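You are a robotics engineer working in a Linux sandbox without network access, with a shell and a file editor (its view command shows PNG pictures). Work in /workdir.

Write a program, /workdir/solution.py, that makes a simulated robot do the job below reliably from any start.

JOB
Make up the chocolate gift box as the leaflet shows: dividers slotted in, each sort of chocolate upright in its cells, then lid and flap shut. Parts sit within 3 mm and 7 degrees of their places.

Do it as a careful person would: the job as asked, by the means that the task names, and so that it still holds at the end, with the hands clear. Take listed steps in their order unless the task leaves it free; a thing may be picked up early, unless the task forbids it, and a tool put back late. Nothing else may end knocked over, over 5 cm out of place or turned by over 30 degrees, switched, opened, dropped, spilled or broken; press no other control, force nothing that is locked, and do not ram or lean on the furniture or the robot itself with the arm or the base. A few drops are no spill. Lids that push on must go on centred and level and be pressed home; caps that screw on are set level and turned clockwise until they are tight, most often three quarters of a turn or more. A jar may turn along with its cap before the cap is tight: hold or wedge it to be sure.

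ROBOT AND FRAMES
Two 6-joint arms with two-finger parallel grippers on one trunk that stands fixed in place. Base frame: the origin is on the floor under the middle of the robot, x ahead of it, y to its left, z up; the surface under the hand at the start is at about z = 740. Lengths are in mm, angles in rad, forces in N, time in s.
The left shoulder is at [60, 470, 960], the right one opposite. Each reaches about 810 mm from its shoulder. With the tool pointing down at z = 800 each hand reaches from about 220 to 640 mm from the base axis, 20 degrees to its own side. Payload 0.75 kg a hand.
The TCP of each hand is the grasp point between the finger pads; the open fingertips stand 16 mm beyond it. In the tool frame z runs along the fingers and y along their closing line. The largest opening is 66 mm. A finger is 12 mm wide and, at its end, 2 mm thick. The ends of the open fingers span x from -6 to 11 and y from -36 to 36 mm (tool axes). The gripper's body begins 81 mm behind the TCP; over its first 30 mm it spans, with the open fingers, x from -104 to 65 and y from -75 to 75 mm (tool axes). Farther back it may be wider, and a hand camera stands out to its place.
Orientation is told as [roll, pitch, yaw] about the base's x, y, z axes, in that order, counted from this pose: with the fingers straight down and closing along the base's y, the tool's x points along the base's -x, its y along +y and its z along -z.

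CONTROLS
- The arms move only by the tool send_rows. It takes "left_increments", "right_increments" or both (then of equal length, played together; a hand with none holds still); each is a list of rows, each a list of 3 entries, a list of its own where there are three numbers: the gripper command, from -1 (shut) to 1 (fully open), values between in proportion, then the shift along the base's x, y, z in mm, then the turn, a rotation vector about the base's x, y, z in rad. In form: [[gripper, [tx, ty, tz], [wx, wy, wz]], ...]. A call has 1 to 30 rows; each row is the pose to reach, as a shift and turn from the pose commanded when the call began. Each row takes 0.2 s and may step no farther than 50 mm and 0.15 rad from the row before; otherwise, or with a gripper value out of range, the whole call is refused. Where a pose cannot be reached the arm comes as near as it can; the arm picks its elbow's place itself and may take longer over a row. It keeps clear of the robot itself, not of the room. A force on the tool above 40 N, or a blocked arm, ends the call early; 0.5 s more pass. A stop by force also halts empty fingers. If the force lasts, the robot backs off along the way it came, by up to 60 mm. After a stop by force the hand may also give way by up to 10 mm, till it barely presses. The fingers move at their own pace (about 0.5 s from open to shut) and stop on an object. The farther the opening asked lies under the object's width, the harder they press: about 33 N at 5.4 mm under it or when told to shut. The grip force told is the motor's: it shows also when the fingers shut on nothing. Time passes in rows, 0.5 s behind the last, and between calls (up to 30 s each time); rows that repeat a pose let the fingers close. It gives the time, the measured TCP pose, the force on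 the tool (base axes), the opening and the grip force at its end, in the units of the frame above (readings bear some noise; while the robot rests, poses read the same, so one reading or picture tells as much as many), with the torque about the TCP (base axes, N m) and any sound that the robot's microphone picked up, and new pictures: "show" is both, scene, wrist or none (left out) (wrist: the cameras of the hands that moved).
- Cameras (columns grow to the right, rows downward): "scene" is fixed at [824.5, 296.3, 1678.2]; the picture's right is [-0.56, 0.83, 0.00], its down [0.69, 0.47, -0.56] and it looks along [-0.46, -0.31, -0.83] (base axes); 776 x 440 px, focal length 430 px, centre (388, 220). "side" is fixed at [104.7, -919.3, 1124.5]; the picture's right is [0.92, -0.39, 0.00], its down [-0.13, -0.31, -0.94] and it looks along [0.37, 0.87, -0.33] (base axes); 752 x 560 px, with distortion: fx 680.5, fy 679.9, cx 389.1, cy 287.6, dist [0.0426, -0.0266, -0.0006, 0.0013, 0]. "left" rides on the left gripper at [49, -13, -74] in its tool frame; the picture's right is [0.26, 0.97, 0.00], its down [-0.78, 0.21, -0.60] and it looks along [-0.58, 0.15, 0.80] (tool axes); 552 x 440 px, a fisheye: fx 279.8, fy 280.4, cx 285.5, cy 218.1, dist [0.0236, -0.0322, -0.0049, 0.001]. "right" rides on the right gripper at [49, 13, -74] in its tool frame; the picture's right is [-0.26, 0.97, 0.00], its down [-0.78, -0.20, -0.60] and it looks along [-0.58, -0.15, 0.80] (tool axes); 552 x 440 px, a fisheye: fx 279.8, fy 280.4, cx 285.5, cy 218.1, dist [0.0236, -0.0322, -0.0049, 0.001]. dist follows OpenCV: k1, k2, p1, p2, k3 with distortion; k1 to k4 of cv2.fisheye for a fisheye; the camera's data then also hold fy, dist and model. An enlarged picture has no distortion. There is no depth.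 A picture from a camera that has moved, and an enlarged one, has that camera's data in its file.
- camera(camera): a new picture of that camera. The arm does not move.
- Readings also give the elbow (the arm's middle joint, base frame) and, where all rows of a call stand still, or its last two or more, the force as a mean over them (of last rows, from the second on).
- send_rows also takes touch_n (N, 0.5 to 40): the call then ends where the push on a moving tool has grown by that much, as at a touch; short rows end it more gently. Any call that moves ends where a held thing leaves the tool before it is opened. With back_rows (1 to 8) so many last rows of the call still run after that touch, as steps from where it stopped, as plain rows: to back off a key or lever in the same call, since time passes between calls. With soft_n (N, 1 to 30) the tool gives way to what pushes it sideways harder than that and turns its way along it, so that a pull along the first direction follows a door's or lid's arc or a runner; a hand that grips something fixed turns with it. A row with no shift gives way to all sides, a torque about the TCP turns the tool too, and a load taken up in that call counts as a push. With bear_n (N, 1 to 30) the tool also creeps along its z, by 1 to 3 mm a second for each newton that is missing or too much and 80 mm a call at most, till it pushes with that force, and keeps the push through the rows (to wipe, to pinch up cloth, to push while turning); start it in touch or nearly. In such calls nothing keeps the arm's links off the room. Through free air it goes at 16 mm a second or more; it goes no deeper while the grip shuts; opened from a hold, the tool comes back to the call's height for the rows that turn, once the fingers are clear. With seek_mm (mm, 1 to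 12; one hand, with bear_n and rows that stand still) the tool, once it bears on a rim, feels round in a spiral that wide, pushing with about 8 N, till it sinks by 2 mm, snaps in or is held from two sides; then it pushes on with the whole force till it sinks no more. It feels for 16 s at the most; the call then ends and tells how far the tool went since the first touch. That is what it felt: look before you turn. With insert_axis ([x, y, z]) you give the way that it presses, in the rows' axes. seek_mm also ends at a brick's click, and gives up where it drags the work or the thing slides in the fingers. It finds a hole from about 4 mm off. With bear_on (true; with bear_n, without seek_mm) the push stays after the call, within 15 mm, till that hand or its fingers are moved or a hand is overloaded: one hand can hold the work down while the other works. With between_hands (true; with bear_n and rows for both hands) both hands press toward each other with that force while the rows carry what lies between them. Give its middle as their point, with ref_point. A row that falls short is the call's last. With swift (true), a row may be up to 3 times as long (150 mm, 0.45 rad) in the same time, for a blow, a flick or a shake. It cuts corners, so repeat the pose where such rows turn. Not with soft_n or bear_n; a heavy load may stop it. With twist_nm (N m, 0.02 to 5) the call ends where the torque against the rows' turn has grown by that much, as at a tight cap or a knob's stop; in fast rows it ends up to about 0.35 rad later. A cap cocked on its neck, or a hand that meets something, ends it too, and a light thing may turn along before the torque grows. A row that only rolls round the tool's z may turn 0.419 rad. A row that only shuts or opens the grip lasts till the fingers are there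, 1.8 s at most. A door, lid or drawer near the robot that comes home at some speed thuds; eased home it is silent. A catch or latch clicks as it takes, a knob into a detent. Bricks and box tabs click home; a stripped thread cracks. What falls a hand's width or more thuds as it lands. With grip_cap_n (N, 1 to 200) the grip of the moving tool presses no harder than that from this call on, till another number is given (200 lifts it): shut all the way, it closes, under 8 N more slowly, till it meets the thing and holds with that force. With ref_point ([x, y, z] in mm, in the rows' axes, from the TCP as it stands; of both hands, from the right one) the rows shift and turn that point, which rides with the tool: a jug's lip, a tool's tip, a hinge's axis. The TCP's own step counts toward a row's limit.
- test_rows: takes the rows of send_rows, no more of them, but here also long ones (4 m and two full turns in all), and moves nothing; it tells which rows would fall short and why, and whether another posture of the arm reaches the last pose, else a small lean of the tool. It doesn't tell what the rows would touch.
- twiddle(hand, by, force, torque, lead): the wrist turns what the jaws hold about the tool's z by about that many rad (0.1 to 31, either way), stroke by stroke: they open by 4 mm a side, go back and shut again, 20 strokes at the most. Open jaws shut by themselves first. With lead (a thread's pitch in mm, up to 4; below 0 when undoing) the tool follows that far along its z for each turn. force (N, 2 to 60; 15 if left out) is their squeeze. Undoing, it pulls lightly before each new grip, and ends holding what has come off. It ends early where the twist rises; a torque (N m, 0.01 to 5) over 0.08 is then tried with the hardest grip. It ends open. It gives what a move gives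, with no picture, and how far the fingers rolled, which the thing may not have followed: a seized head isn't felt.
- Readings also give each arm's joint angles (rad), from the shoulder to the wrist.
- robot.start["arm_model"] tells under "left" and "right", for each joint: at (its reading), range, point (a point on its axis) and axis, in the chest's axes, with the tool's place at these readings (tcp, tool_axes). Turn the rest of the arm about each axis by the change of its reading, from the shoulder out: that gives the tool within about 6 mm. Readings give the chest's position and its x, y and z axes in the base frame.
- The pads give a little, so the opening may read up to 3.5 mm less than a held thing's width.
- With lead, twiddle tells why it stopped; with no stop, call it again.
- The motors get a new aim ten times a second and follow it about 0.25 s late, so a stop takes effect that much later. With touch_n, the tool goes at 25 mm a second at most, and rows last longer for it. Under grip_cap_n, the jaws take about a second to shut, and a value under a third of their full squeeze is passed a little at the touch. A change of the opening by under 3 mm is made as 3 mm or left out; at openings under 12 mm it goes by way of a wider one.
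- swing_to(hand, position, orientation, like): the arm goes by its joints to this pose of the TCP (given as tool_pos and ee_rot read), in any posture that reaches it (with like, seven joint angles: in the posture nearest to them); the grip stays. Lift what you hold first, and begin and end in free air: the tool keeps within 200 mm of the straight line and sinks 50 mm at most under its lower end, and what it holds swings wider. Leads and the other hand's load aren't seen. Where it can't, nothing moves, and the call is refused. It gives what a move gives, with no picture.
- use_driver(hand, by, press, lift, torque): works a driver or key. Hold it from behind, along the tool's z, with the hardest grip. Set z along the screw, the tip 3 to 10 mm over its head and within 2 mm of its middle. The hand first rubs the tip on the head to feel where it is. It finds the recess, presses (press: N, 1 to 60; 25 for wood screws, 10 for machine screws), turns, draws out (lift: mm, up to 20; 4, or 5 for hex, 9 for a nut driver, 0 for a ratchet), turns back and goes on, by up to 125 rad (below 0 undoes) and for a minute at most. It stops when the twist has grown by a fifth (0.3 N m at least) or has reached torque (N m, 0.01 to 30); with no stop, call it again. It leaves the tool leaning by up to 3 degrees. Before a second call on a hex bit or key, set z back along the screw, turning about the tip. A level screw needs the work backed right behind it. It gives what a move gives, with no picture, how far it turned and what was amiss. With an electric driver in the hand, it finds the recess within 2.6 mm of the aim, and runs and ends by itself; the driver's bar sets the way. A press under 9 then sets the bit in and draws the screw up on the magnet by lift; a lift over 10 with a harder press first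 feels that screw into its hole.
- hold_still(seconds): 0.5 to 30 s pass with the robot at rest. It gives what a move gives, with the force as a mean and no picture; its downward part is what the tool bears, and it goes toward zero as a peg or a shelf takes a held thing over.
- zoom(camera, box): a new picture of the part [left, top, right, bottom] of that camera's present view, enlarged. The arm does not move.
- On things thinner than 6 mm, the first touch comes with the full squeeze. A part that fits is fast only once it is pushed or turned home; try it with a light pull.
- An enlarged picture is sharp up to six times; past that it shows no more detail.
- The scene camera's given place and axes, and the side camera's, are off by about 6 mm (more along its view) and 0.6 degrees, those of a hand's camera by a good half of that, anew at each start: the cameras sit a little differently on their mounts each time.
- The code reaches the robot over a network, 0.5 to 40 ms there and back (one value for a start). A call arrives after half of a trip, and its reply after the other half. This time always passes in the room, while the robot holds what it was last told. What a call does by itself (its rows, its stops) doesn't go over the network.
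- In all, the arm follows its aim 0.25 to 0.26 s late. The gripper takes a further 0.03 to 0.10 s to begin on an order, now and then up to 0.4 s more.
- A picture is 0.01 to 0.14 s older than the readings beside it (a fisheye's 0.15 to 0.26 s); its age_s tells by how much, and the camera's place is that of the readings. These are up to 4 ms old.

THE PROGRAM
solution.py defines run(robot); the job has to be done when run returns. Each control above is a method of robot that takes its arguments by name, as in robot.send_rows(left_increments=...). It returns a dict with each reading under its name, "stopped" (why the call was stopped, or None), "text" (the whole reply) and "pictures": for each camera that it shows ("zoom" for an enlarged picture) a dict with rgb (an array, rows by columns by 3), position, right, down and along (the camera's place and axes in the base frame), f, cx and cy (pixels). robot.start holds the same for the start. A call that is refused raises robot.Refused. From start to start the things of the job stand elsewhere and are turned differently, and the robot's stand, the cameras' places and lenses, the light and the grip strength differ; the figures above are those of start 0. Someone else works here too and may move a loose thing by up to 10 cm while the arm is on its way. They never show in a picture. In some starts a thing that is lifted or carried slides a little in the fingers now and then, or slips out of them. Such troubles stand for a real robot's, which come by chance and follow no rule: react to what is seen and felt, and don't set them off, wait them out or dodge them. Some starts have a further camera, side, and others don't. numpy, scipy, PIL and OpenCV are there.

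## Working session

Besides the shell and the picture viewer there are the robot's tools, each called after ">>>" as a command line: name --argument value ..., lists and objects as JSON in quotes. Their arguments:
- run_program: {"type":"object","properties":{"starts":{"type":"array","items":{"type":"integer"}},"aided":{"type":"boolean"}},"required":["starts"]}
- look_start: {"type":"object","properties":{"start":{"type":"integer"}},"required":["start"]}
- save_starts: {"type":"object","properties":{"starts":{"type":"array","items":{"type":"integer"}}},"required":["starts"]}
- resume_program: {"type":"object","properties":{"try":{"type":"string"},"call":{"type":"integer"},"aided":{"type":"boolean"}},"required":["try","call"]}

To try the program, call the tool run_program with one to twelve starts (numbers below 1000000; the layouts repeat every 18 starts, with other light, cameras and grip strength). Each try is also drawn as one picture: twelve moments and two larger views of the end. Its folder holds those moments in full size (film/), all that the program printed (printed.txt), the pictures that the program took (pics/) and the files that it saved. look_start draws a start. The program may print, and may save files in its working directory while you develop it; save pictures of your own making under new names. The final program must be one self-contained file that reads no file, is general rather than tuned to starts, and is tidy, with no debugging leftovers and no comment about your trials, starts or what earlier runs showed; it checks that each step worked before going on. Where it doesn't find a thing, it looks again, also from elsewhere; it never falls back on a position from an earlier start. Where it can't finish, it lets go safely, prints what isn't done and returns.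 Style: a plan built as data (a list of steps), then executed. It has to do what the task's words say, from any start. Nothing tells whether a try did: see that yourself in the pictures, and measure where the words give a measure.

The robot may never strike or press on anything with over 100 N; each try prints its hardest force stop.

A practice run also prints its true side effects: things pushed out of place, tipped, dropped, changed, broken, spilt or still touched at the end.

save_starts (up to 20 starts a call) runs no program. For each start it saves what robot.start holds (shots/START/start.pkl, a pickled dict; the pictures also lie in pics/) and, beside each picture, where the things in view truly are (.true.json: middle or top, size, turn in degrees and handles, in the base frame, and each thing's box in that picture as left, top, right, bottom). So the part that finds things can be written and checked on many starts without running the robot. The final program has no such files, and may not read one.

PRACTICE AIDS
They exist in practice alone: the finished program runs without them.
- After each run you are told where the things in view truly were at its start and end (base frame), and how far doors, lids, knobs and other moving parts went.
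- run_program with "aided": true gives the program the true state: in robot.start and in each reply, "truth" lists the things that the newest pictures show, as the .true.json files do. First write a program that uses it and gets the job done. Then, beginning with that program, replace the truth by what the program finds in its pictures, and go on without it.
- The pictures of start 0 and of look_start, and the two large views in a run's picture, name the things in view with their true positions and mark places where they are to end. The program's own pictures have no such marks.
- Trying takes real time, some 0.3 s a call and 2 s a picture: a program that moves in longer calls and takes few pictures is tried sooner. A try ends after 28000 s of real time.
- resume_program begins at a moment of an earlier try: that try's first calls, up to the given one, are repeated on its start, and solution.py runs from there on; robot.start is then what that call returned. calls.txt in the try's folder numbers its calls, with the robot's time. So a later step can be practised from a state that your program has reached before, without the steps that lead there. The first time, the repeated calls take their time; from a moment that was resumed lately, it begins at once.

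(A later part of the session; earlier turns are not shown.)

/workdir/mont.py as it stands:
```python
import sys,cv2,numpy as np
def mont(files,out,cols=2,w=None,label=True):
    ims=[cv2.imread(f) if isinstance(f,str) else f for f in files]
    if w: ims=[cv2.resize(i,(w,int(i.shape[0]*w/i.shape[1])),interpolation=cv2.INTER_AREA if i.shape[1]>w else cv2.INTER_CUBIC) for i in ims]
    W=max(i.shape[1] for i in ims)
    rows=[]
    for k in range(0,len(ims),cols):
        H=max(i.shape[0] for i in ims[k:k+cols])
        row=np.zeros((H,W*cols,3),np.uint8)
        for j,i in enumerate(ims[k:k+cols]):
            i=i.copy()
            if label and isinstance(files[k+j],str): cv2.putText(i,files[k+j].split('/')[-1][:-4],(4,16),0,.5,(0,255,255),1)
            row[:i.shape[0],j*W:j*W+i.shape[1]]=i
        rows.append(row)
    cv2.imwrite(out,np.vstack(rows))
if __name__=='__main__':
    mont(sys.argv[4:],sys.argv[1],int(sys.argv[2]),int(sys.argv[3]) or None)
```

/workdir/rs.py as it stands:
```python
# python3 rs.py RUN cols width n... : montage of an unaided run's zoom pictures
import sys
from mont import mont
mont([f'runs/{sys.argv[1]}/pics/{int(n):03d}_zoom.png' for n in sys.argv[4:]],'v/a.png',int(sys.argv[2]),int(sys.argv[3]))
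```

```bash
cd /workdir && cat src/n_stock.py src/z_run.py
```

```text
# ------------------------------------------------------------------ chocolates that have fallen into the box

LEANING = [about(2, yaw) @ about(1, tilt) for yaw in np.radians(np.arange(0, 360, 30)) for tilt in (0.85, 2.2)]
# How a stray may rest: the height of its support, its postures, the doubt in its height and tilt, and a handicap.
IN_CELL, PROPPED, PERCHED = (FLOOR, POSTURES, 0.1, 0.05, 0), (FLOOR, LEANING, 0.1, 0.12, 0.2), (LINER_TOP, POSTURES, 1.5, 0.12, 0.2)


def nearest_cell(point):
    """The cell that is nearest to a point of the box, and the level way from there to its middle."""
    ways = [(place - point) * [1, 1, 0] for _, place in CELLS]
    cell = int(norm(ways, axis=1).argmin())
    return cell, ways[cell]


def view_of_box(work, hand, off=6.0):
    """A view of the box, posed so that the box stands in it just where it is known to be."""
    view = work.look_at_box(hand)
    seen = work.see_box(view, off)
    view.pose = work.bench.box @ inv(seen) @ view.pose
    return view


def rank_strays(bench, view, point, rest):
    """The chocolates that may rest so, in line of sight with a point of the box: (merit, chocolate) pairs."""
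    def possible(each):
        cell, way = nearest_cell(carry(inv(bench.box), each.middle))
        return abs(way).max() < 10.5 if support == FLOOR else cell in bench.packed or abs(way).max() > 5

    support, postures, height, tilt, handicap = rest
    middle = view.ground(view.spot(carry(bench.box, point)), TABLE + support + RADIUS)
    view = view.without(bench.covers(bench.box, view.pose[:3, 3], middle))
    bare = view.without([carry(bench.box @ each.pose, each.hull(1.5)) for each in bench.packed.values()])
    rivals = rank_chocolates(view, rest_guesses([middle - RADIUS * UP], postures), 11, height, tilt, support == FLOOR)
    return [(merit - handicap, each) for merit, each in rivals if possible(each) and well_coloured(bare, each)]


def find_strays(bench, view):
    """The chocolates that a view from above shows out of place in the box, the surest first."""
    places = [*product([place for cell, (_, place) in enumerate(CELLS) if cell not in bench.packed], [IN_CELL, PROPPED]),
              *product(product(range(-70, 71, 20), range(-50, 51, 20), [LINER_TOP]), [PERCHED])]
    view, strays = view.hazed(), []
    rivals = [rival for place, rest in places for rival in rank_strays(bench, view, place + RADIUS * UP, rest)]
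    while likeliest(rivals):
        strays.append(likeliest(rivals))
        sight = unit(strays[-1].middle - view.pose[:3, 3])
        rivals = [(merit, each) for merit, each in rivals if norm(np.cross(each.middle - strays[-1].middle, sight)) > 17]
    dbg("   strays", *[f"{each.sort}{carry(inv(bench.box), each.middle).round()}{round(np.degrees(np.arccos(each.axis[2])))}" for each in strays])
    return strays


def see_stray(work, hand, chocolate):
    """Looks straight down on a chocolate in the box, and corrects what is known of it."""
    bench, middle = work.bench, carry(inv(work.bench.box), chocolate.middle)
    work.park(work.other(hand))
    hand.opening = OPEN
    work.travel(hand, work.viewpoint(hand, chocolate.middle, 160, azimuth=yaw_of(bench.box) + np.pi / 2))
    view = view_of_box(work, hand).hazed()
    found = likeliest([rival for rest in (IN_CELL, PROPPED, PERCHED) for rival in rank_strays(bench, view, middle, rest)])
    if found is None:
        raise Trouble(f"the {chocolate.sort} chocolate isn't where it was")
    chocolate.sort, chocolate.pose = found.sort, found.pose
    if found.sort == "star" and found.axis[2] > 0.9 and face_score(view, colour_evidence(view), found) < 0:
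        chocolate.pose = found.pose @ frame(about(0, np.pi), HEIGHT["star"] * UP)      # its sole may be cream too
    dbg("   stray", found.sort, carry(inv(bench.box), found.middle), found.axis @ bench.box[:3, :3], truth_near(hand, found.middle))


def chords(chocolate, tools, above):
    """The middle and the length of what the pads would close on, so far above the fingertips."""
    steps, top = np.arange(-20, 20.1, 0.5), HEIGHT[chocolate.sort]
    radii, heights = np.transpose([(RADIUS, 0), (RADIUS, top - 4), (RADIUS - 2, top - 0.3)])
    points = carry(inv(chocolate.pose) @ tools, [[x, y, TIP - above] for x in (-4, 0, 4) for y in steps])
    inside = norm(points[..., :2], axis=-1) < np.interp(points[..., 2], heights, radii, left=0, right=0)
    inside = inside.reshape(len(tools), 3, -1).any(1)
    return inside @ steps / np.maximum(inside.sum(1), 1), inside.sum(1) / 2


def pinches(chocolate):
    """Ways to pinch a chocolate from above: tool poses, the widths that they meet, and how these taper upward."""
    sides = 24 if abs(chocolate.axis[2]) > 0.7 else 4
    spins = np.arctan2(chocolate.axis[1], chocolate.axis[0]) + np.arange(sides) * 2 * np.pi / sides
    turns = np.array([tool_turn(spin, lean) @ about(0, cant) for spin in spins
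                      for lean, cant in ((0, 0), (-0.25, 0), (0.25, 0), (0, -0.13), (0, 0.13))])
    tools = np.vstack([frame(turns, chocolate.middle + high * UP) @ flat(aside, 0, -TIP)
                       for high in np.arange(0, 10.6, 1.5) for aside in (-3, 0, 3)])
    (middles, widths), (_, higher_up) = chords(chocolate, tools, 0), chords(chocolate, tools, 4.5)
    tools, some = shifted(tools, middles[:, None] * tools[:, :3, 1]), widths > 16
    return tools[some], np.maximum(widths, higher_up)[some], np.maximum(widths - higher_up, 0)[some]


def plan_pinch(work, chocolate, most_taper):
    """The best pinch whose fingertips stay inside the cell or well over the dividers, so that they can't catch one.

    Returns the hand, the tool pose, the opening, the width that it meets, and whether it can bear the chocolate.
    """
    box, options = work.bench.box, []
    place = CELLS[nearest_cell(carry(inv(box), chocolate.middle))[0]][1]
    tools, widths, tapers = pinches(chocolate)
    firm, aside = tapers < most_taper, carry(tools, [TIP * UP])[:, 0] - chocolate.middle
    base = 4 * ~firm + tapers / 4 + 6 * np.arccos(-tools[:, 2, 2]) + norm(aside[:, :2], axis=1) / 6 + aside[:, 2] / 5
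    for hand, opening in product(work.hands, np.arange(22, 39, 1.5)):
        tips = carry(inv(box) @ tools, [[x, side * (opening / 2 + 1.7), TIP] for x in (-5, 5) for side in (-1, 1)])
        safe = ((abs(tips - place)[..., :2].max(2) < PITCH / 2 - SKIN) | (tips[..., 2] > LINER_TOP + 3.5)).all(1)
        able = np.flatnonzero(safe & (opening > widths + firm + 0.4) & (opening < widths + 11))
        if len(able):
            cost = (base[able] + 3 * np.maximum(1 - (opening - widths[able]) / 6, 0) ** 2
                    + work.rate(hand, tools[able], gripper_balls(opening), [chocolate, "hand"], least=-0.3, ample=2.5))
            best = able[cost.argmin()]
            options.append((cost.min(), hand, tools[best], opening, widths[best], firm[best]))
    cost, *pinch = min(options, key=lambda option: option[0], default=[np.inf])
    if not np.isfinite(cost):
        raise Trouble(f"the fingers have no room to pinch the {chocolate.sort} chocolate")
    dbg("   pinch", round(cost, 1), pinch[0].name, pinch[1][:3, 3] + TIP * pinch[1][:3, 2] - chocolate.middle, pinch[1][:3, 2], 'along', abs(pinch[1][:3, 1] @ chocolate.axis).round(1), *pinch[2:])
    return pinch


def pick_stray(work, chocolate):
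    """Picks a chocolate out of the box. While the fingers get only its crest, they draw it to the middle of its cell."""
    bench = work.bench
    for most_taper in (5.7, 5.7, 7.7, 7.7):
        see_stray(work, work.right, chocolate)
        hand, tool, opening, width, firm = plan_pinch(work, chocolate, most_taper)
        grip, (_, way) = inv(bench.box) @ tool, nearest_cell(carry(inv(bench.box), chocolate.middle))
        work.park(work.other(hand))
        hand.opening = opening
        work.travel(hand, shifted(tool, 34 * UP))
        box = work.see_box(work.look_at_box(hand))
        hand.settle(box @ shifted(grip, 11 * UP), across=0.7, along=2, tries=7)
        hand.settle(box @ grip, across=0.8, along=0.8, tries=3)
        reached = hand.error(box @ grip)[:2].max() < 2
        hand.grip(0 if firm else width - 3, cap=5, rows=9)
        dbg("   pinched", hand.width, reached, hand.error(box @ grip))
        if firm and reached and abs(hand.width + 0.8 - width) < 2.6:
            lift_chocolate(work, hand, chocolate, inv(tool) @ chocolate.pose, 42)
            return hand, (box[2, 3] - TABLE) * UP
        if hand.width > 12:
            with suppress(Trouble):             # the crest may slip from the fingers on the way
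                hand.settle(box @ shifted(grip, way), across=0.6, along=2, tries=4)
        release_in_cell(work, hand)
    raise Trouble(f"the {chocolate.sort} chocolate can't be pinched")


# ------------------------------------------------------------------ taking stock

def look_into_box(work, hand, attempt=0):
    """A view from straight above the open box."""
    box, (dx, dy) = work.bench.box, sidestep(attempt) / 2
    work.park(work.other(hand))
    hand.opening = OPEN
    work.travel(hand, work.viewpoint(hand, carry(box, [dx, dy + 10, 20]), 215, 0.12, yaw_of(box) + np.pi / 2 + dy / 50))
    return view_of_box(work, hand, 10)


def review_cells(work, view):
    """Notes anew which cells are filled as they should be; returns the chocolates in the box that are out of place."""
    for cell in range(len(CELLS)):
        note_cell(work.bench, cell, see_in_cell(work, view, work.bench.box, cell))
    return find_strays(work.bench, view)


def inspect_box(work):
    """Checks every chocolate once more, and sets right what is amiss."""
    bench, hand = work.bench, work.right
    pack_chocolate(work, len(CELLS))
    view = look_into_box(work, hand)
    for cell, offset in enumerate([see_in_cell(work, view, bench.box, cell) for cell in range(len(CELLS))]):
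        if offset is None or norm(offset) > OFF_CENTRE + 0.2:
            work.park(work.other(hand))
            work.travel(hand, work.viewpoint(hand, carry(bench.box, CELLS[cell][1]), 150, azimuth=yaw_of(bench.box) + np.pi / 2))
            settle_cell(work, hand, cell)


def put_down(work, hand):
    """Lowers what the hand holds on to the table, as it hangs, and lets go."""
    if hand.held != "box":
        lowest = (carry(hand.pose, hand.balls()[:, :3])[:, 2] - hand.balls()[:, 3]).min()
        load = carry(hand.pose @ hand.hold, hand.held_balls[:, :3].mean(0))
        goal = shifted(hand.pose, free_spots(work, hand)[0] - [*load[:2], lowest])
        work.travel(hand, shifted(goal, 25 * UP))
    else:
        work.bench.box = levelled(hand.pose @ hand.hold)
        goal = work.bench.box @ inv(hand.hold)
    hand.settle(goal, across=4, along=2, angle=0.06, tries=2)
    work.let_go(hand, hand.width + 14, 42)


def free_hands(work, keep_divider):
    """Gets both hands clear of the things; a divider may stay in the hand, as it can't stand on its own."""
    for hand in work.hands:
        if hand.held is not None and hand.width < (18 if isinstance(hand.held, Chocolate) else 0.6):
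            hand.take(None)
        if hand.held == "box":
            put_down(work, hand)
        if hand.held is None and hand.stalled:
            release_in_cell(work, hand)
        if clearance(work.bench.obstacles(), hand.pose[None], hand.balls())[0] < 10:
            hand.move(hand.pose_at(work.raised(hand, hand.pose, hand.pose[2, 3] + 36)), step=8, learn=False)
    for hand in sorted(work.hands, key=lambda hand: -hand.pose[2, 3]):
        if hand.held is not None and not (keep_divider and isinstance(hand.held, Divider)):
            put_down(work, hand)
        work.park(hand)


def take_stock(work, attempt):
    """After trouble, finds out anew where everything is."""
    bench = work.bench
    free_hands(work, keep_divider=True)
    if not bench.boards:
        return
    if len(bench.packed) == len(CELLS) and bench.lid < LID_OPEN:
        return see_lid(work, work.right)
    stood = bench.box
    try:
        view = look_into_box(work, work.right, attempt - 1)
    except Trouble:
        work.find_box()
        view = look_into_box(work, work.right)
    if work.left.held is None:
        strays = review_cells(work, view) if len(bench.seated) == len(SLOTS) else []
        survey(work, attempt)
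        bench.chocolates = (strays + bench.chocolates)[:len(CELLS) - len(bench.packed)]
    if norm((bench.box - stood)[:2, 3]) > 30 and not bench.filled:
        draw_box_near(work)


# ------------------------------------------------------------------ the plan

@dataclass
class Step:
    """An action checks its own result, and raises Trouble where it is amiss."""
    name: str
    action: object
    arguments: tuple = ()
    attempts: int = 6


PLAN = [Step("measure the fingers", Worker.measure_fingers, attempts=2),
        Step("find the box", Worker.find_box, attempts=2),
        Step("calibrate the arms", Worker.calibrate, attempts=3),
        Step("survey the table", survey),
        Step("draw the box near", draw_box_near),
        *[Step(f"slot in divider {slot + 1} ({kind})", seat_divider, (slot,)) for slot, (kind, _) in enumerate(SLOTS)],
        *[Step(f"pack chocolate {count}", pack_chocolate, (count,)) for count in range(1, len(CELLS) + 1)],
        Step("inspect the box", inspect_box),
        Step("shut the lid", shut_lid, attempts=4),
        Step("shut the flap", shut_flap, attempts=3)]


def perform(work, step):
    """Tries a step, taking stock after each failure; tells whether it was done."""
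    for attempt in range(step.attempts):
        try:
            if attempt:
                take_stock(work, attempt)
            step.action(work, *step.arguments)
            return True
        except Exception as trouble:
            print(f"{step.name}: {trouble}")
    return False


def run(robot):
    work, undone = Worker(robot), list(PLAN)
    while undone and perform(work, undone[0]):
        undone.pop(0)
    try:
        free_hands(work, keep_divider=False)
    except Exception as trouble:
        print(f"the hands could not be cleared: {trouble}")
    print("Not done: " + ", ".join(step.name for step in undone) if undone else "The box is made up and shut.")
```

```bash
cd /workdir && ls runs/052_start327/pics | grep zoom.png | awk -F_ '$1>=620 && $1<=900{printf "%s ", $1}'; echo; sed -n 620,720p runs/052_start327/calls.txt | awk '{printf "%s:%s:%s ", $1,$2,substr($4,1,2)}'; cat src/l_pack.py
```

```text
620 628 634 642 647 649 656 659 664 672 678 680 693 695 697 701 716 718 720 730 732 738 759 764 766 788 790 795 817 819 836 838 840 842 844 846 848 850 854 856 858 860 862 864 866 869 872 874 879 
620:1242.0:se 621:1244.8:se 622:1247.0:se 623:1247.0:zo 624:1252.3:se 625:1252.3:zo 626:1253.9:se 627:1255.2:se 628:1257.3:se 629:1258.7:se 630:1260.0:se 631:1261.3:se 632:1262.7:se 633:1264.0:se 634:1265.3:se 635:1267.0:se 636:1269.0:se 637:1270.9:se 638:1270.9:zo 639:1273.7:se 640:1273.8:zo 641:1281.8:se 642:1281.8:zo 643:1287.4:se 644:1288.7:se 645:1288.7:zo 646:1291.0:se 647:1292.3:se 648:1293.6:se 649:1295.0:se 650:1296.3:se 651:1297.6:se 652:1298.9:se 653:1300.3:se 654:1302.6:se 655:1303.9:se 656:1305.2:se 657:1307.0:se 658:1308.9:se 659:1310.8:se 660:1310.9:zo 661:1316.8:se 662:1316.8:zo 663:1322.3:se 664:1322.3:zo 665:1324.6:se 666:1325.9:se 667:1328.3:se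 668:1329.6:se 669:1330.9:se 670:1332.3:se 671:1334.0:se 672:1335.9:se 673:1337.8:se 674:1337.9:zo 675:1343.3:se 676:1343.3:zo 677:1350.3:se 678:1351.1:se 679:1357.7:se 680:1359.8:se 681:1359.8:zo 682:1362.2:se 683:1363.6:se 684:1364.9:se 685:1366.2:se 686:1367.6:se 687:1368.9:se 688:1370.2:se 689:1371.6:se 690:1373.9:se 691:1375.2:se 692:1377.0:se 693:1378.4:se 694:1379.7:se 695:1381.1:se 696:1382.4:se 697:1383.7:se 698:1385.0:se 699:1386.8:se 700:1388.7:se 701:1390.6:se 702:1390.6:zo 703:1397.8:se 704:1399.9:se 705:1406.5:se 706:1407.8:se 707:1407.8:zo 708:1411.3:se 709:1411.3:zo 710:1413.7:se 711:1415.0:se 712:1416.4:se 713:1417.7:se 714:1419.0:se 715:1420.4:se 716:1421.7:se 717:1423.0:se 718:1425.4:se 719:1426.7:se 720:1428.0:se 

# ------------------------------------------------------------------ packing chocolates
# A chocolate is gripped across its axis. Its lean is the angle, about the closing line, from the
# fingers' line to its axis: zero when gripped from straight above its top. One that lies or stands
# on its head is gripped with the hand leaning one way and set down with it leaning the other way.

BEARING = 13.5              # where along the tool the pads bear on a chocolate
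LEANS = np.radians(np.arange(-180, 180, 7.5))
SPINS = np.radians(np.arange(0, 360, 15))
SPUN = frame(about(2, SPINS))
DROPS = (2, 3.5, 5, 6.5, 8)  # how far over a cell's floor the fingers may let go, for want of room to open in it
OFF_CENTRE = 2.1            # how far from its cell's middle a chocolate may be seen to stand
STEP_COST = 7.0             # what one more grip is worth, against cramped poses


def chocolate_hold(lean, shallower=0.0):
    """The pose in the tool of a chocolate that is gripped with this lean."""
    rotation = about(1, np.pi - np.asarray(lean))
    height = np.interp(np.abs(lean), [0.4, 1.0, 2.0], [19.0, 17.0, 12.5])
    return frame(rotation, (BEARING + shallower) * UP - height[..., None] * rotation[..., 2])


def lean_of(hold):
    return np.arctan2(hold[0, 2], -hold[2, 2])


def askew(hold):
    return abs(hold[1, 2]) > 0.25


def free_cell(bench, chocolate):
    """A cell for this sort that holds no other chocolate, or None. One that was filled before comes last."""
    others = [carry(inv(bench.box), each.middle) for each in bench.chocolates if each is not chocolate]
    return min((cell for cell, (sort, place) in enumerate(CELLS) if sort == chocolate.sort and cell not in bench.packed
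                and all(abs(other - place)[:2].max() > 25 for other in others)), key=bench.filled.count, default=None)


def free_spots(work, hand, chocolate=None):
    """A few roomy places on the table or the tray where this hand can set a chocolate down and grip it anew.

    Where its cell is too far off for this hand, they are places that the other one reaches too.
    """
    bench = work.bench
    cell = chocolate and free_cell(bench, chocolate)
    too_far = cell is not None and norm((carry(bench.box, CELLS[cell][1]) - hand.shoulder)[:2]) > 670
    supports = [(x, y, bench.supports([x, y, TABLE], 28)) for x, y in product(range(280, 521, 20), range(-420, 421, 20))]
    spots = np.array([[x, y, tops[0]] for x, y, tops in supports
                      if tops == [TABLE] or tops == [BOARD_TOP] and y < bench.box[1, 3]])
    standing = [(pose, block, is_round) for pose, block, is_round in bench.obstacles([chocolate]) if block[1, 2] > 0]
    room = np.min([distances(standing, spots + height * UP, 90.0) - spread for height, spread in ((15, 0), (70, 0), (130, 20))]
                  + [30 + distances(bench.obstacles([chocolate]), spots + 14 * UP, 90.0) + 60 * (spots[:, 2] > TABLE)], 0)
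    stretch = [(norm(spots[:, :2] - each.shoulder[:2], axis=1) - 400) / 70 for each in (work.hands if too_far else [hand])]
    cost = np.square(stretch).max(0) + ((spots[:, 0] - 400) / 80) ** 2 + 0.004 * (90 - room) ** 2
    chosen, left_behind = [], [chocolate.pose[:3, 3]] if chocolate else []
    for spot in spots[np.argsort(cost)]:
        if len(chosen) < 3 and all(norm(spot - other) > 55 for other in chosen + left_behind):
            chosen.append(spot)
    return chosen


def ways_down(work, hand, chocolate, hold, spots):
    """The cheapest way to set down a chocolate that is held so: (cost, its pose there, its cell or None)."""
    lean, cell = lean_of(hold), free_cell(work.bench, chocolate)
    balls, ways = gripper_balls(30), [(np.inf, None, None)]

    def consider(cost, poses, cell=None):
        cost = cost + (work.rate_grips(hand, poses @ inv(hold), 34, chocolate, least=2, ample=10) if cell is None else
                       work.rate(hand, poses @ inv(hold), balls, [chocolate, "hand"], least=0.6, ample=3))
        ways.append((cost.min(), poses[cost.argmin()], cell))

    foot = np.r_[chocolate.middle[:2], carry(chocolate.pose, chocolate.hull(0))[:, 2].min()]
    for spot in spots:                  # whatever the grip, it can be set down as it stood or lay
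        consider(4 * STEP_COST, flat(*spot) @ SPUN @ shifted(chocolate.pose, -foot))
    if askew(hold):
        return min(ways, key=lambda way: way[0])
    if abs(lean) < 0.55 and cell is not None:
        seen_end_on = 2.5 * np.exp(-((lean - 0.48) / 0.2) ** 2)
        drops = np.repeat(DROPS, len(SPINS))
        poses = shifted(np.tile(work.bench.box @ flat(*CELLS[cell][1]) @ SPUN, (len(DROPS), 1, 1)), np.outer(drops, UP))
        consider(4 * lean ** 2 + seen_end_on + 0.3 * drops, poses, cell)
    for spot in spots:
        for tilt, steps in ((0, 1), (np.pi / 2, 2)):
            for short in (0, 0.2, 0.35):
                pitch = abs(lean) - tilt - short
                if abs(pitch) < 0.95 and (short == 0 or pitch > 0.45):
                    rotation = about(1, -np.sign(lean) * (tilt + short)) @ turn_onto(
                        about(1, lean - np.pi) @ hold[:3, 2], UP) @ about(1, lean - np.pi) @ hold[:3, :3]
                    lowest = (chocolate.hull(0) @ rotation.T)[:, 2].min()
                    poses = flat(*spot) @ SPUN @ frame(rotation, -10 * rotation[:, 2] * [1, 1, 0] - lowest * UP)
                    cost = STEP_COST * steps + 15 * short ** 2 + 2 * pitch ** 2
                    if tilt:
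                        cost = cost + next_grip_cost(work, hand, chocolate, spot, poses[:, :3, 2], balls)
                    consider(cost, poses)
    return min(ways, key=lambda way: way[0])


def lying_turn(axis):
    """The rotation of a lying chocolate whose y axis is level."""
    return about(2, np.arctan2(axis[..., 1], axis[..., 0])) @ about(1, np.pi / 2)


def next_grip_cost(work, hand, chocolate, spot, axes, balls):
    """For each direction in which a chocolate could lie on a spot, the cost of the grip that rights it."""
    turns = lying_turn(axes)
    poses = frame(turns, spot + RADIUS * UP - 12 * turns[..., 2])
    return np.min([work.rate(hand, poses @ flat(0, 0, 0, spin) @ inv(chocolate_hold(lean)), balls, [chocolate, "hand"], ample=6)
                   for spin in (0, np.pi) for lean in (-0.85, 0.85)], 0)


def turning_cost(hand, tools, loyalty):
    """What it costs to turn the hand to these poses. A wide turn asks for a new look, and costs the loyalty."""
    angles = np.arccos(np.clip(((tools[:, :3, :3] * hand.pose[:3, :3]).sum((1, 2)) - 1) / 2, -1, 1))
    return 0.3 * angles + loyalty * (angles > 0.28)


def plan_grip(work, chocolate, hands, loyalty=0):
    """The cheapest grip on a chocolate, its way down counted in: (cost, hand, tool pose, hold, opening)."""
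    pose = chocolate.pose
    if abs(chocolate.axis[2]) < 0.7:
        across = unit(np.cross(UP, chocolate.axis))
        pose = frame(np.stack([np.cross(across, chocolate.axis), across, chocolate.axis], 1), pose[:3, 3])
    best = (np.inf,) + (None,) * 4
    for hand in hands:
        spots, onward = free_spots(work, hand, chocolate), {}
        for opening, shallower, least, penalty in ((44, 0, 2.5, 0), (35, 0, 1, 3), (31, 1.5, 0, 8)):
            if best[0] < penalty + STEP_COST * round(np.arccos(np.clip(chocolate.axis[2], -1, 1)) / (np.pi / 2)) + 2:
                break
            holds = chocolate_hold(LEANS, shallower)
            tools = (pose @ SPUN)[None] @ inv(holds)[:, None]
            fair = (tools[..., 2, 2] < -0.52) & (abs(tools[..., 2, 1]) < 0.55)
            cost = np.full(fair.shape, np.inf)
            cost[fair] = (work.rate_grips(hand, tools[fair], opening, chocolate, least, least + 6)
                          + penalty + 8 * tools[fair][:, 2, 1] ** 2 + 3 * (1 + tools[fair][:, 2, 2])
                          + turning_cost(hand, tools[fair], loyalty))
            for k in np.flatnonzero(cost.min(1) < best[0]):
                if k not in onward:
                    onward[k] = ways_down(work, hand, chocolate, holds[k], spots)[0]
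                if cost[k].min() + onward[k] < best[0]:
                    best = cost[k].min() + onward[k], hand, tools[k, cost[k].argmin()], holds[k], opening
    if best[0] < 6 * STEP_COST:
        return best
    return min(best, plan_any_grip(work, chocolate, hands, loyalty), key=lambda plan: plan[0])


def plan_any_grip(work, chocolate, hands, loyalty):
    """A grip from any side, for a chocolate that is too hemmed in or too far off to be gripped across its axis."""
    turns = np.array([tool_turn(yaw, lean) for yaw in np.radians(np.arange(0, 360, 5)) for lean in np.linspace(-0.95, 0.95, 21)])
    along = np.minimum(abs(turns[:, :, 1] @ chocolate.axis), 1)
    widths = 2 * RADIUS * np.sqrt(1 - along ** 2) + HEIGHT[chocolate.sort] * along
    best = (np.inf,) + (None,) * 4
    for hand, opening, short in product(hands, (43, 37, 32), (0, 4, 7)):
        tools = frame(turns, chocolate.middle) @ flat(0, 0, -BEARING - short)
        cost = (work.rate_grips(hand, tools, opening, chocolate, least=0, ample=6)
                + turning_cost(hand, tools, loyalty) + 4 * STEP_COST + 0.4 * widths + 0.1 * short ** 2
                + np.where(opening > widths + 3, 30 / np.maximum(opening - widths, 3), np.inf))
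        if cost.min() < best[0]:
            best = cost.min(), hand, tools[cost.argmin()], inv(tools[cost.argmin()]) @ chocolate.pose, opening
    return best


def see_chocolate(work, hand, chocolate):
    """Looks at a loose chocolate and corrects what is known of it; returns how much higher this arm sees it."""
    bench = work.bench
    view = work.look(hand, chocolate.middle + block_corners(np.outer([-1, 1], [38, 38, 12])))
    view = view.without(bench.covers(bench.box, view.pose[:3, 3], chocolate.middle))
    tops = bench.supports(chocolate.middle, 30)
    found = likeliest(rank_chocolates(view, rest_guesses([np.r_[chocolate.middle[:2], top] for top in tops]), 20, 8))
    wanted = [sort for cell, (sort, _) in enumerate(CELLS) if cell not in bench.packed]
    if found is None or found.axis[2] > 0.7 and found.sort not in wanted:
        bench.phantoms.append(chocolate.middle)
        raise Trouble(f"the {chocolate.sort} chocolate isn't where it was")
    lowest = carry(found.pose, found.hull(0))[:, 2].min()
    rise = min((lowest - top for top in tops), key=abs) * UP
    chocolate.sort, chocolate.pose = found.sort, shifted(found.pose, -rise)
    return rise


def see_held_chocolate(hand, view):
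    """Corrects the chocolate's pose in the hand."""
    if hand.width < 18:
        raise Trouble("the chocolate is not in the hand")
    if askew(hand.hold):
        return
    fits = []
    for swing in (0, 0.35, -0.35, 0.8, -0.8):
        hold = nudge([0, 0, BEARING, 0, swing, 0]) @ shifted(hand.hold, -BEARING * UP)
        fits.append(fit_chocolate(view, Chocolate(hand.held.sort, hand.pose @ hold), [3, 0.7, 2.5, 0.01, 0.07, 0.01],
                                  hand.pose[:3, :3]))
        if fits[-1][1] > 0.8:
            break
    found, share = max(fits, key=lambda each: each[1])
    if share < 0.45:
        raise Trouble("the chocolate isn't in the hand as it should be")
    dbg("   hold", (inv(hand.pose) @ found.pose)[:3, 3] - hand.hold[:3, 3], np.degrees([lean_of(hand.hold), lean_of(inv(hand.pose) @ found.pose)]), round(share, 2), len(fits))
    hand.hold = inv(hand.pose) @ found.pose


def lift_chocolate(work, hand, chocolate, hold, height):
    work.bench.chocolates.remove(chocolate)
    hand.take(chocolate, hold, np.array([[0, 0, 12.5, 16.0]]))
    hand.move(shifted(hand.pose, height * UP), step=8)
    see_held_chocolate(hand, work.look(hand, carry(hand.pose @ hold, chocolate.hull(10))))


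def pick_chocolate(work, chocolate):
    """Picks a chocolate up; returns the hand and how much higher it sees things there."""
    hands = work.hands if chocolate.middle[1] > -150 else [work.right]
    tool = None
    for loyalty in (2, 12, 50, 50, 50):
        if tool is None:
            cost, hand, tool, hold, opening = plan_grip(work, chocolate, hands)
        hand = hand or work.right
        work.park(work.other(hand))
        hand.opening = 52
        work.travel(hand, work.viewpoint(hand, chocolate.middle, 170) if tool is None else work.backed_off(hand, tool, 42))
        rise, hover, planned = see_chocolate(work, hand, chocolate), hand.pose, tool
        cost, _, tool, hold, opening = plan_grip(work, chocolate, [hand], loyalty * (planned is not None))
        dbg("   see", chocolate.sort, chocolate.middle, chocolate.axis, rise[2], round(cost, 1), tool is not None and (hand.name, np.degrees(lean_of(hold)).round(), opening, askew(hold)))
        if planned is not None and tool is not None and norm(turn_of(tool[:3, :3] @ hover[:3, :3].T)) < 0.3:
            break
    else:
        raise Trouble(f"no grip on the {chocolate.sort} chocolate can be found")
    tool = shifted(tool, rise)
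    hand.opening = opening
    hand.settle(work.backed_off(hand, tool, 20), across=2.5, along=4, tries=2)
    hand.settle(tool, along=1)
    hand.grip(0, cap=5, rows=9)
    lift_chocolate(work, hand, chocolate, hold, 28)
    return hand, rise


def set_on_spot(work, hand, pose, rise):
    chocolate, tool = hand.held, shifted(pose @ inv(hand.hold), rise)
    dbg("   spot", hand.name, pose[:3, 3], pose[:3, 2])
    work.travel(hand, shifted(tool, 22 * UP))
    hand.settle(shifted(tool, 0.5 * UP), across=3, along=1.2, angle=0.05, tries=3)
    hand.grip(hand.width + 14, rows=5)
    hand.take(None)
    posture = np.eye(3) if pose[2, 2] > 0.7 else lying_turn(pose[:3, 2])
    place = carry(pose, 10 * UP)
    chocolate.pose = resting(chocolate.sort, posture, np.r_[place[:2], work.bench.supports(place)[0]])
    work.bench.chocolates.insert(0, chocolate)
    hand.move(work.backed_off(hand, hand.pose, 30))


def release_in_cell(work, hand):
    """Opens the fingers a little and lifts them. If they wedge between the dividers, they try higher up."""
    for _ in range(3):
        width = hand.width
        hand.grip(width + 3.6, rows=6)
        if hand.width > width + 2.6 and hand.force < 10:
            break
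        hand.grip(width - 2, rows=6)
        hand.settle(shifted(hand.pose, 3 * UP), along=1)
    hand.take(None)
    hand.move(shifted(hand.pose, 17 * UP), step=6)
    hand.opening = 50
    hand.move(shifted(hand.pose, 29 * UP))


def set_in_cell(work, hand, pose):
    """Sets the held chocolate into a cell, unless it turns out to have moved in the fingers."""
    place, box, planned = inv(work.bench.box) @ pose, work.bench.box, hand.hold

    def goal(lift):
        return box @ shifted(place, lift * UP) @ inv(hand.hold)

    work.travel(hand, goal(38))
    for _ in range(3):
        view = work.look_at_box(hand)
        box = work.see_box(view)
        see_held_chocolate(hand, view)
        if norm(six_of(inv(planned) @ hand.hold) * [1, 1, 1, 10, 10, 0]) > 2.5:
            return
        far = hand.error(goal(38))[0]
        hand.settle(goal(30), across=2, along=3, tries=6)
        if far < 14:
            break
    hand.move(goal(3), step=8)
    hand.settle(goal(0), across=0.7, along=1, tries=10)
    dbg("   cell", six_of(inv(box @ levelled(place, FLOOR)) @ hand.pose @ hand.hold) * [1, 1, 1, 57, 57, 57], hand.width, 'yaw', round(np.degrees(yaw_of(place))))
    release_in_cell(work, hand)


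def see_in_cell(work, view, box, cell):
    """How far from a cell's middle its chocolate stands; None if none of the right sort is seen upright there."""
    sort, place = CELLS[cell]
    wanted = Chocolate(sort, box @ flat(*place))
    view = view.without(work.bench.covers(box, view.pose[:3, 3], wanted.middle))
    evidence = colour_evidence(view)
    guess = match_chocolate(view, evidence, [wanted], 6)[0][1]
    found, share = max((fit_chocolate(view, start, [3, 3, 0.1, 0.002, 0.002, 0.001], box[:3, :3], CUP_TOP + 1, reach)
                        for start, reach in ((guess, 2.5), (guess, 1.0), (wanted, 1.0))), key=lambda each: each[1])
    offset = carry(inv(box), found.pose[:3, 3])[:2] - place[:2]
    dbg("   placed", cell, sort, offset, round(share, 2), round(face_score(view, evidence, found), 2), truth_near(work.left, found.middle))
    if share < 0.55 or face_score(view, evidence, found) < 0.1 or wrong_end(view, found) or abs(offset).max() > 7:
        return None
    score = max(match_chocolate(view, evidence, [found], 1)[0][0], 0.5)
    rivals = [(score + 2.5 * share, found)] + rank_chocolates(view, rest_guesses([wanted.pose[:3, 3]]), 8, 1.5, in_cell=True)
    best = max(rivals, key=lambda rival: rival[0] + 0.35 * min(rival[1].axis[2], 0))[1]
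    return offset if best.axis[2] > 0.7 else None


def note_cell(bench, cell, offset):
    bench.packed.pop(cell, None)
    if offset is not None:
        bench.packed[cell] = Chocolate(CELLS[cell][0], flat(*CELLS[cell][1] + np.r_[offset, 0]))


def check_cell(work, hand, cell):
    """Looks at a cell and notes it as packed; returns the box's pose in that view and the chocolate's offset."""
    view = work.look_at_box(hand)
    sort, place = CELLS[cell]
    wanted = Chocolate(sort, work.bench.box @ flat(*place))
    box = work.see_box(view.without([carry(wanted.pose, wanted.hull(4))]))
    offset = see_in_cell(work, view, box, cell)
    note_cell(work.bench, cell, offset)
    if offset is None:
        raise Trouble(f"the {sort} chocolate doesn't stand in its cell")
    return box, np.r_[offset, 0]


def draw_to_middle(work, cell, offset, hands):
    """Grips a chocolate by its shoulders and draws it to the middle of its cell; returns the hand."""
    bench, options = work.bench, []
    grips = np.array([grip_pose(CELLS[cell][1] + 20 * UP, spin, lean) for spin in SPINS for lean in (0, -0.15, 0.15, -0.3, 0.3)])
    for hand in hands:
        cost = sum(work.rate(hand, bench.box @ poses, gripper_balls(31), [bench.packed[cell], "hand"], least=-1.5, ample=2)
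                   for poses in (shifted(grips, offset), grips))
        options.append((cost.min() + 0.6 * hands.index(hand), hand, grips[cost.argmin()]))
    cost, hand, grip = min(options, key=lambda option: option[0])
    if not np.isfinite(cost):
        raise Trouble("the fingers have no room to centre a chocolate")
    work.park(work.other(hand))
    hand.opening = 31
    work.travel(hand, bench.box @ shifted(grip, offset + 34 * UP))
    box, offset = check_cell(work, hand, cell)
    if norm(offset) > OFF_CENTRE - 0.2:
        hand.settle(box @ shifted(grip, offset + 9 * UP), across=0.8, along=2, tries=6)
        hand.settle(box @ shifted(grip, offset), across=1, along=0.8, tries=5)
        hand.grip(0, cap=5, rows=9)
        if hand.width > 18:
            hand.settle(box @ shifted(grip, 1.5 * UP), across=0.6, along=1.2, tries=8)
        release_in_cell(work, hand)
    return hand


def settle_cell(work, hand, cell):
    """Checks a chocolate in its cell, and centres it where it stands too far out."""
    for attempt in range(5):
        offset = check_cell(work, hand, cell)[1]
        if norm(offset) < OFF_CENTRE + 0.1 * attempt:
            return
        hand = draw_to_middle(work, cell, offset, [hand, work.other(hand)])
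    raise Trouble(f"the {CELLS[cell][0]} chocolate can't be centred")


def pack_chocolate(work, count):
    """Handles chocolates, strays in the box from the top down and then the easiest first, until so many are packed."""
    bench = work.bench
    for _ in range(7):
        if len(bench.packed) >= count:
            return
        if not bench.chocolates:
            raise Trouble("no loose chocolate is in sight")
        chocolate = min(bench.chocolates, key=lambda each: 3 * count_near(bench.misses, each.middle) - round(each.axis[2])
                        + norm(each.middle - bench.box[:3, 3]) / 1000
                        - bench.in_box(each.middle) * (3 + (each.middle[2] - TABLE) / 15))
        bench.misses.append(chocolate.middle)
        hand, rise = (pick_stray if bench.in_box(chocolate.middle) else pick_chocolate)(work, chocolate)
        bench.misses.pop()
        for _ in range(4):
            cost, pose, cell = ways_down(work, hand, chocolate, hand.hold, free_spots(work, hand, chocolate))
            if pose is None:
                raise Trouble("there is no place to set the chocolate down")
            if cell is None:
                set_on_spot(work, hand, pose, rise)
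            else:
                set_in_cell(work, hand, pose)
            if hand.held is None:
                break
        else:
            raise Trouble("the chocolate keeps sliding in the fingers")
        if cell is not None:
            bench.filled.append(cell)
            settle_cell(work, hand, cell)
    raise Trouble("a chocolate doesn't come to stand in its cell")
```

```bash
cd /workdir && python3 rs.py 052_start327 4 380 659 664 672 678 680 693 695 697 701 716 718 720
```

```text
(no output)
```

View /workdir/v/a.png

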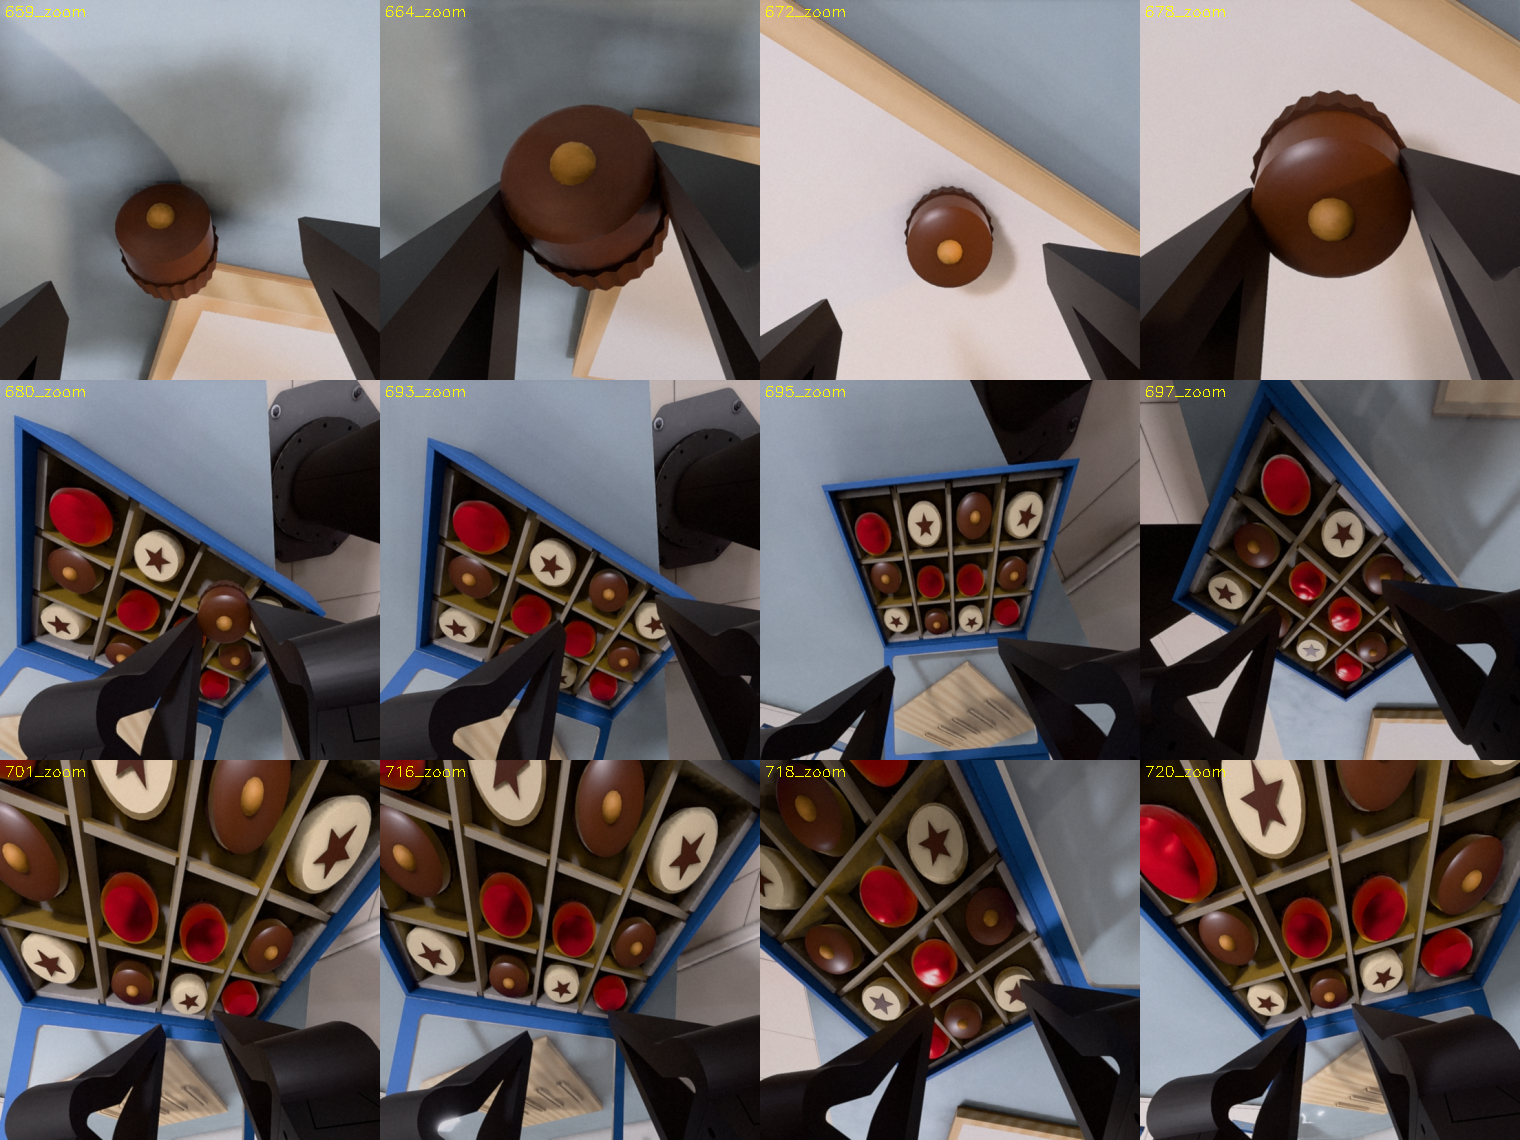

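```bash
cd /workdir && python3 rs.py 052_start327 4 380 730 732 738 759 764 766 788 790 795 817 819 836
```

```text
(no output)
```

View /workdir/v/a.png

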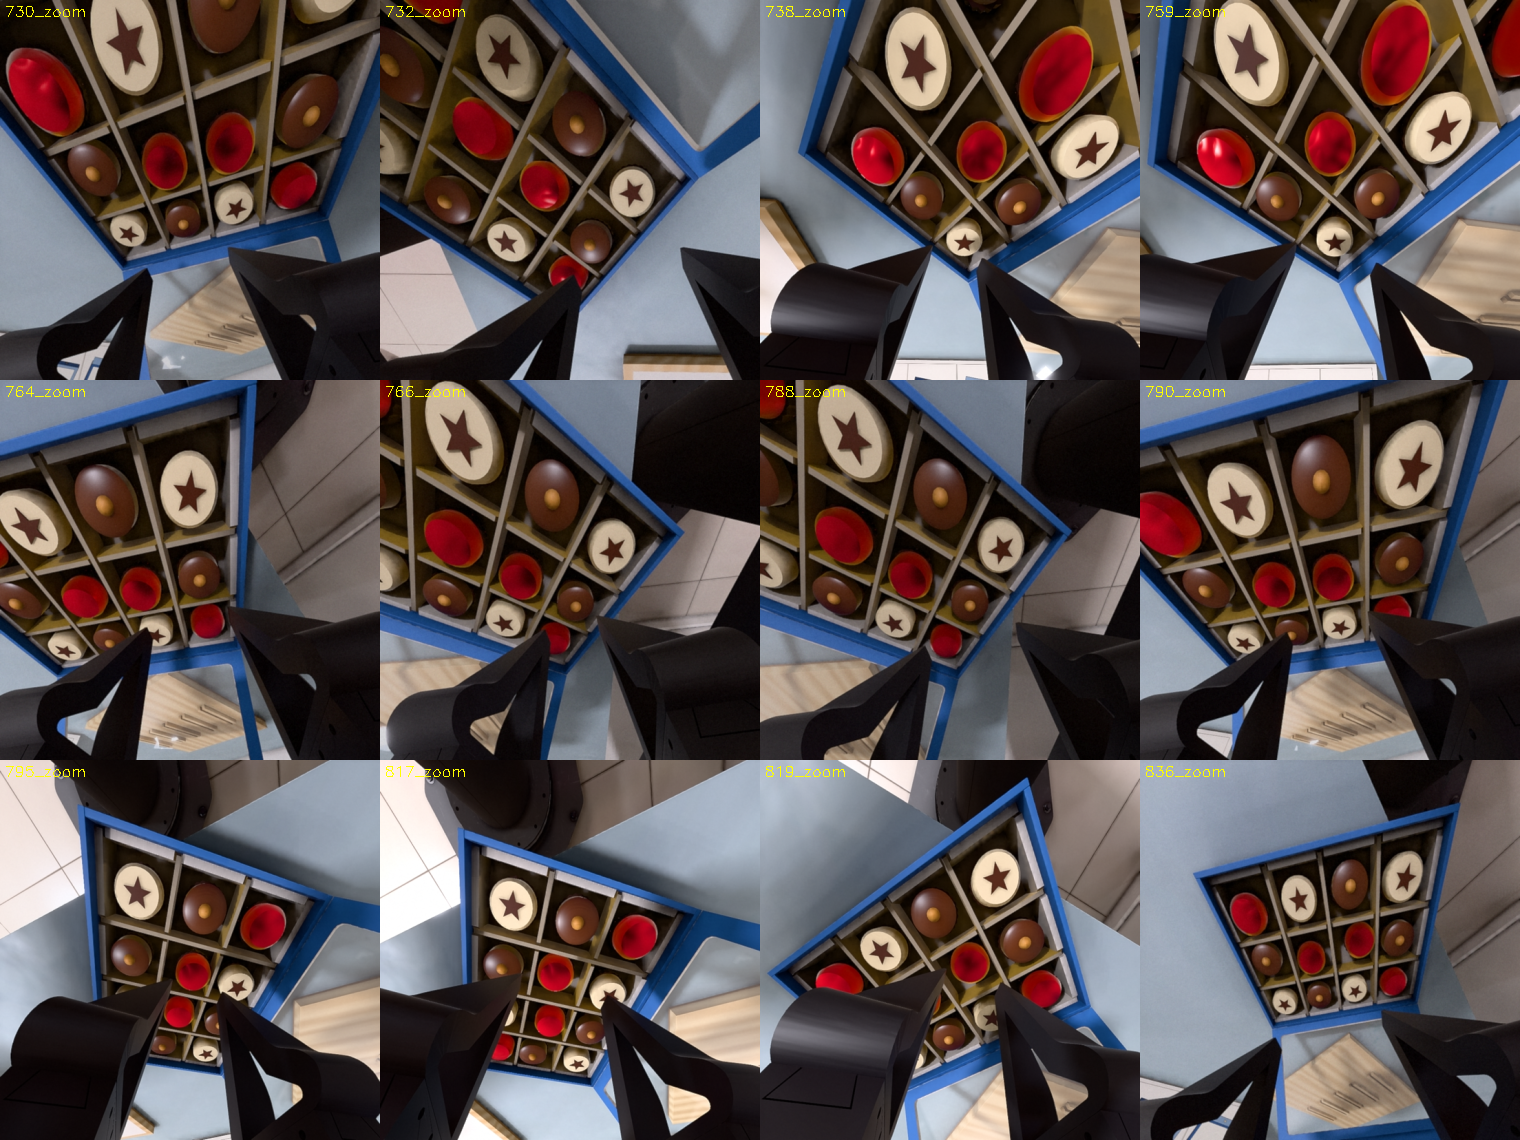

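```bash
cd /workdir && ls runs/052_start327/pics | grep png | awk -F_ '$1>=836{printf "%s ", $0}' | sed 's/_zoom.png//g'; python3 rs.py 052_start327 5 304 836 838 840 842 844 846 848 850 854 856 858 860 862 864 866 869 872 874 879
```

```text
1001 1003 1005 1007 1009 1011 1015 1017 1033 1037 1039 1041 1043 1045 1047 1049 1052 1054 1057 1059 1061 1063 1065 1067 1069 1073 1075 1088 1090 1107 1109 1129 1131 1140 1143 1145 1147 1149 1151 1153 1155 1157 1160 1162 1164 1166 1168 1170 1172 1175 1177 1184 1186 1193 1195 1198 836 838 840 842 844 846 848 850 854 856 858 860 862 864 866 869 872 874 879 904 909 911 934 936 941 944 947 950 953 956 959 964 968 971 974 977 979 981 983 985 987 989 991 994 996 999 
```

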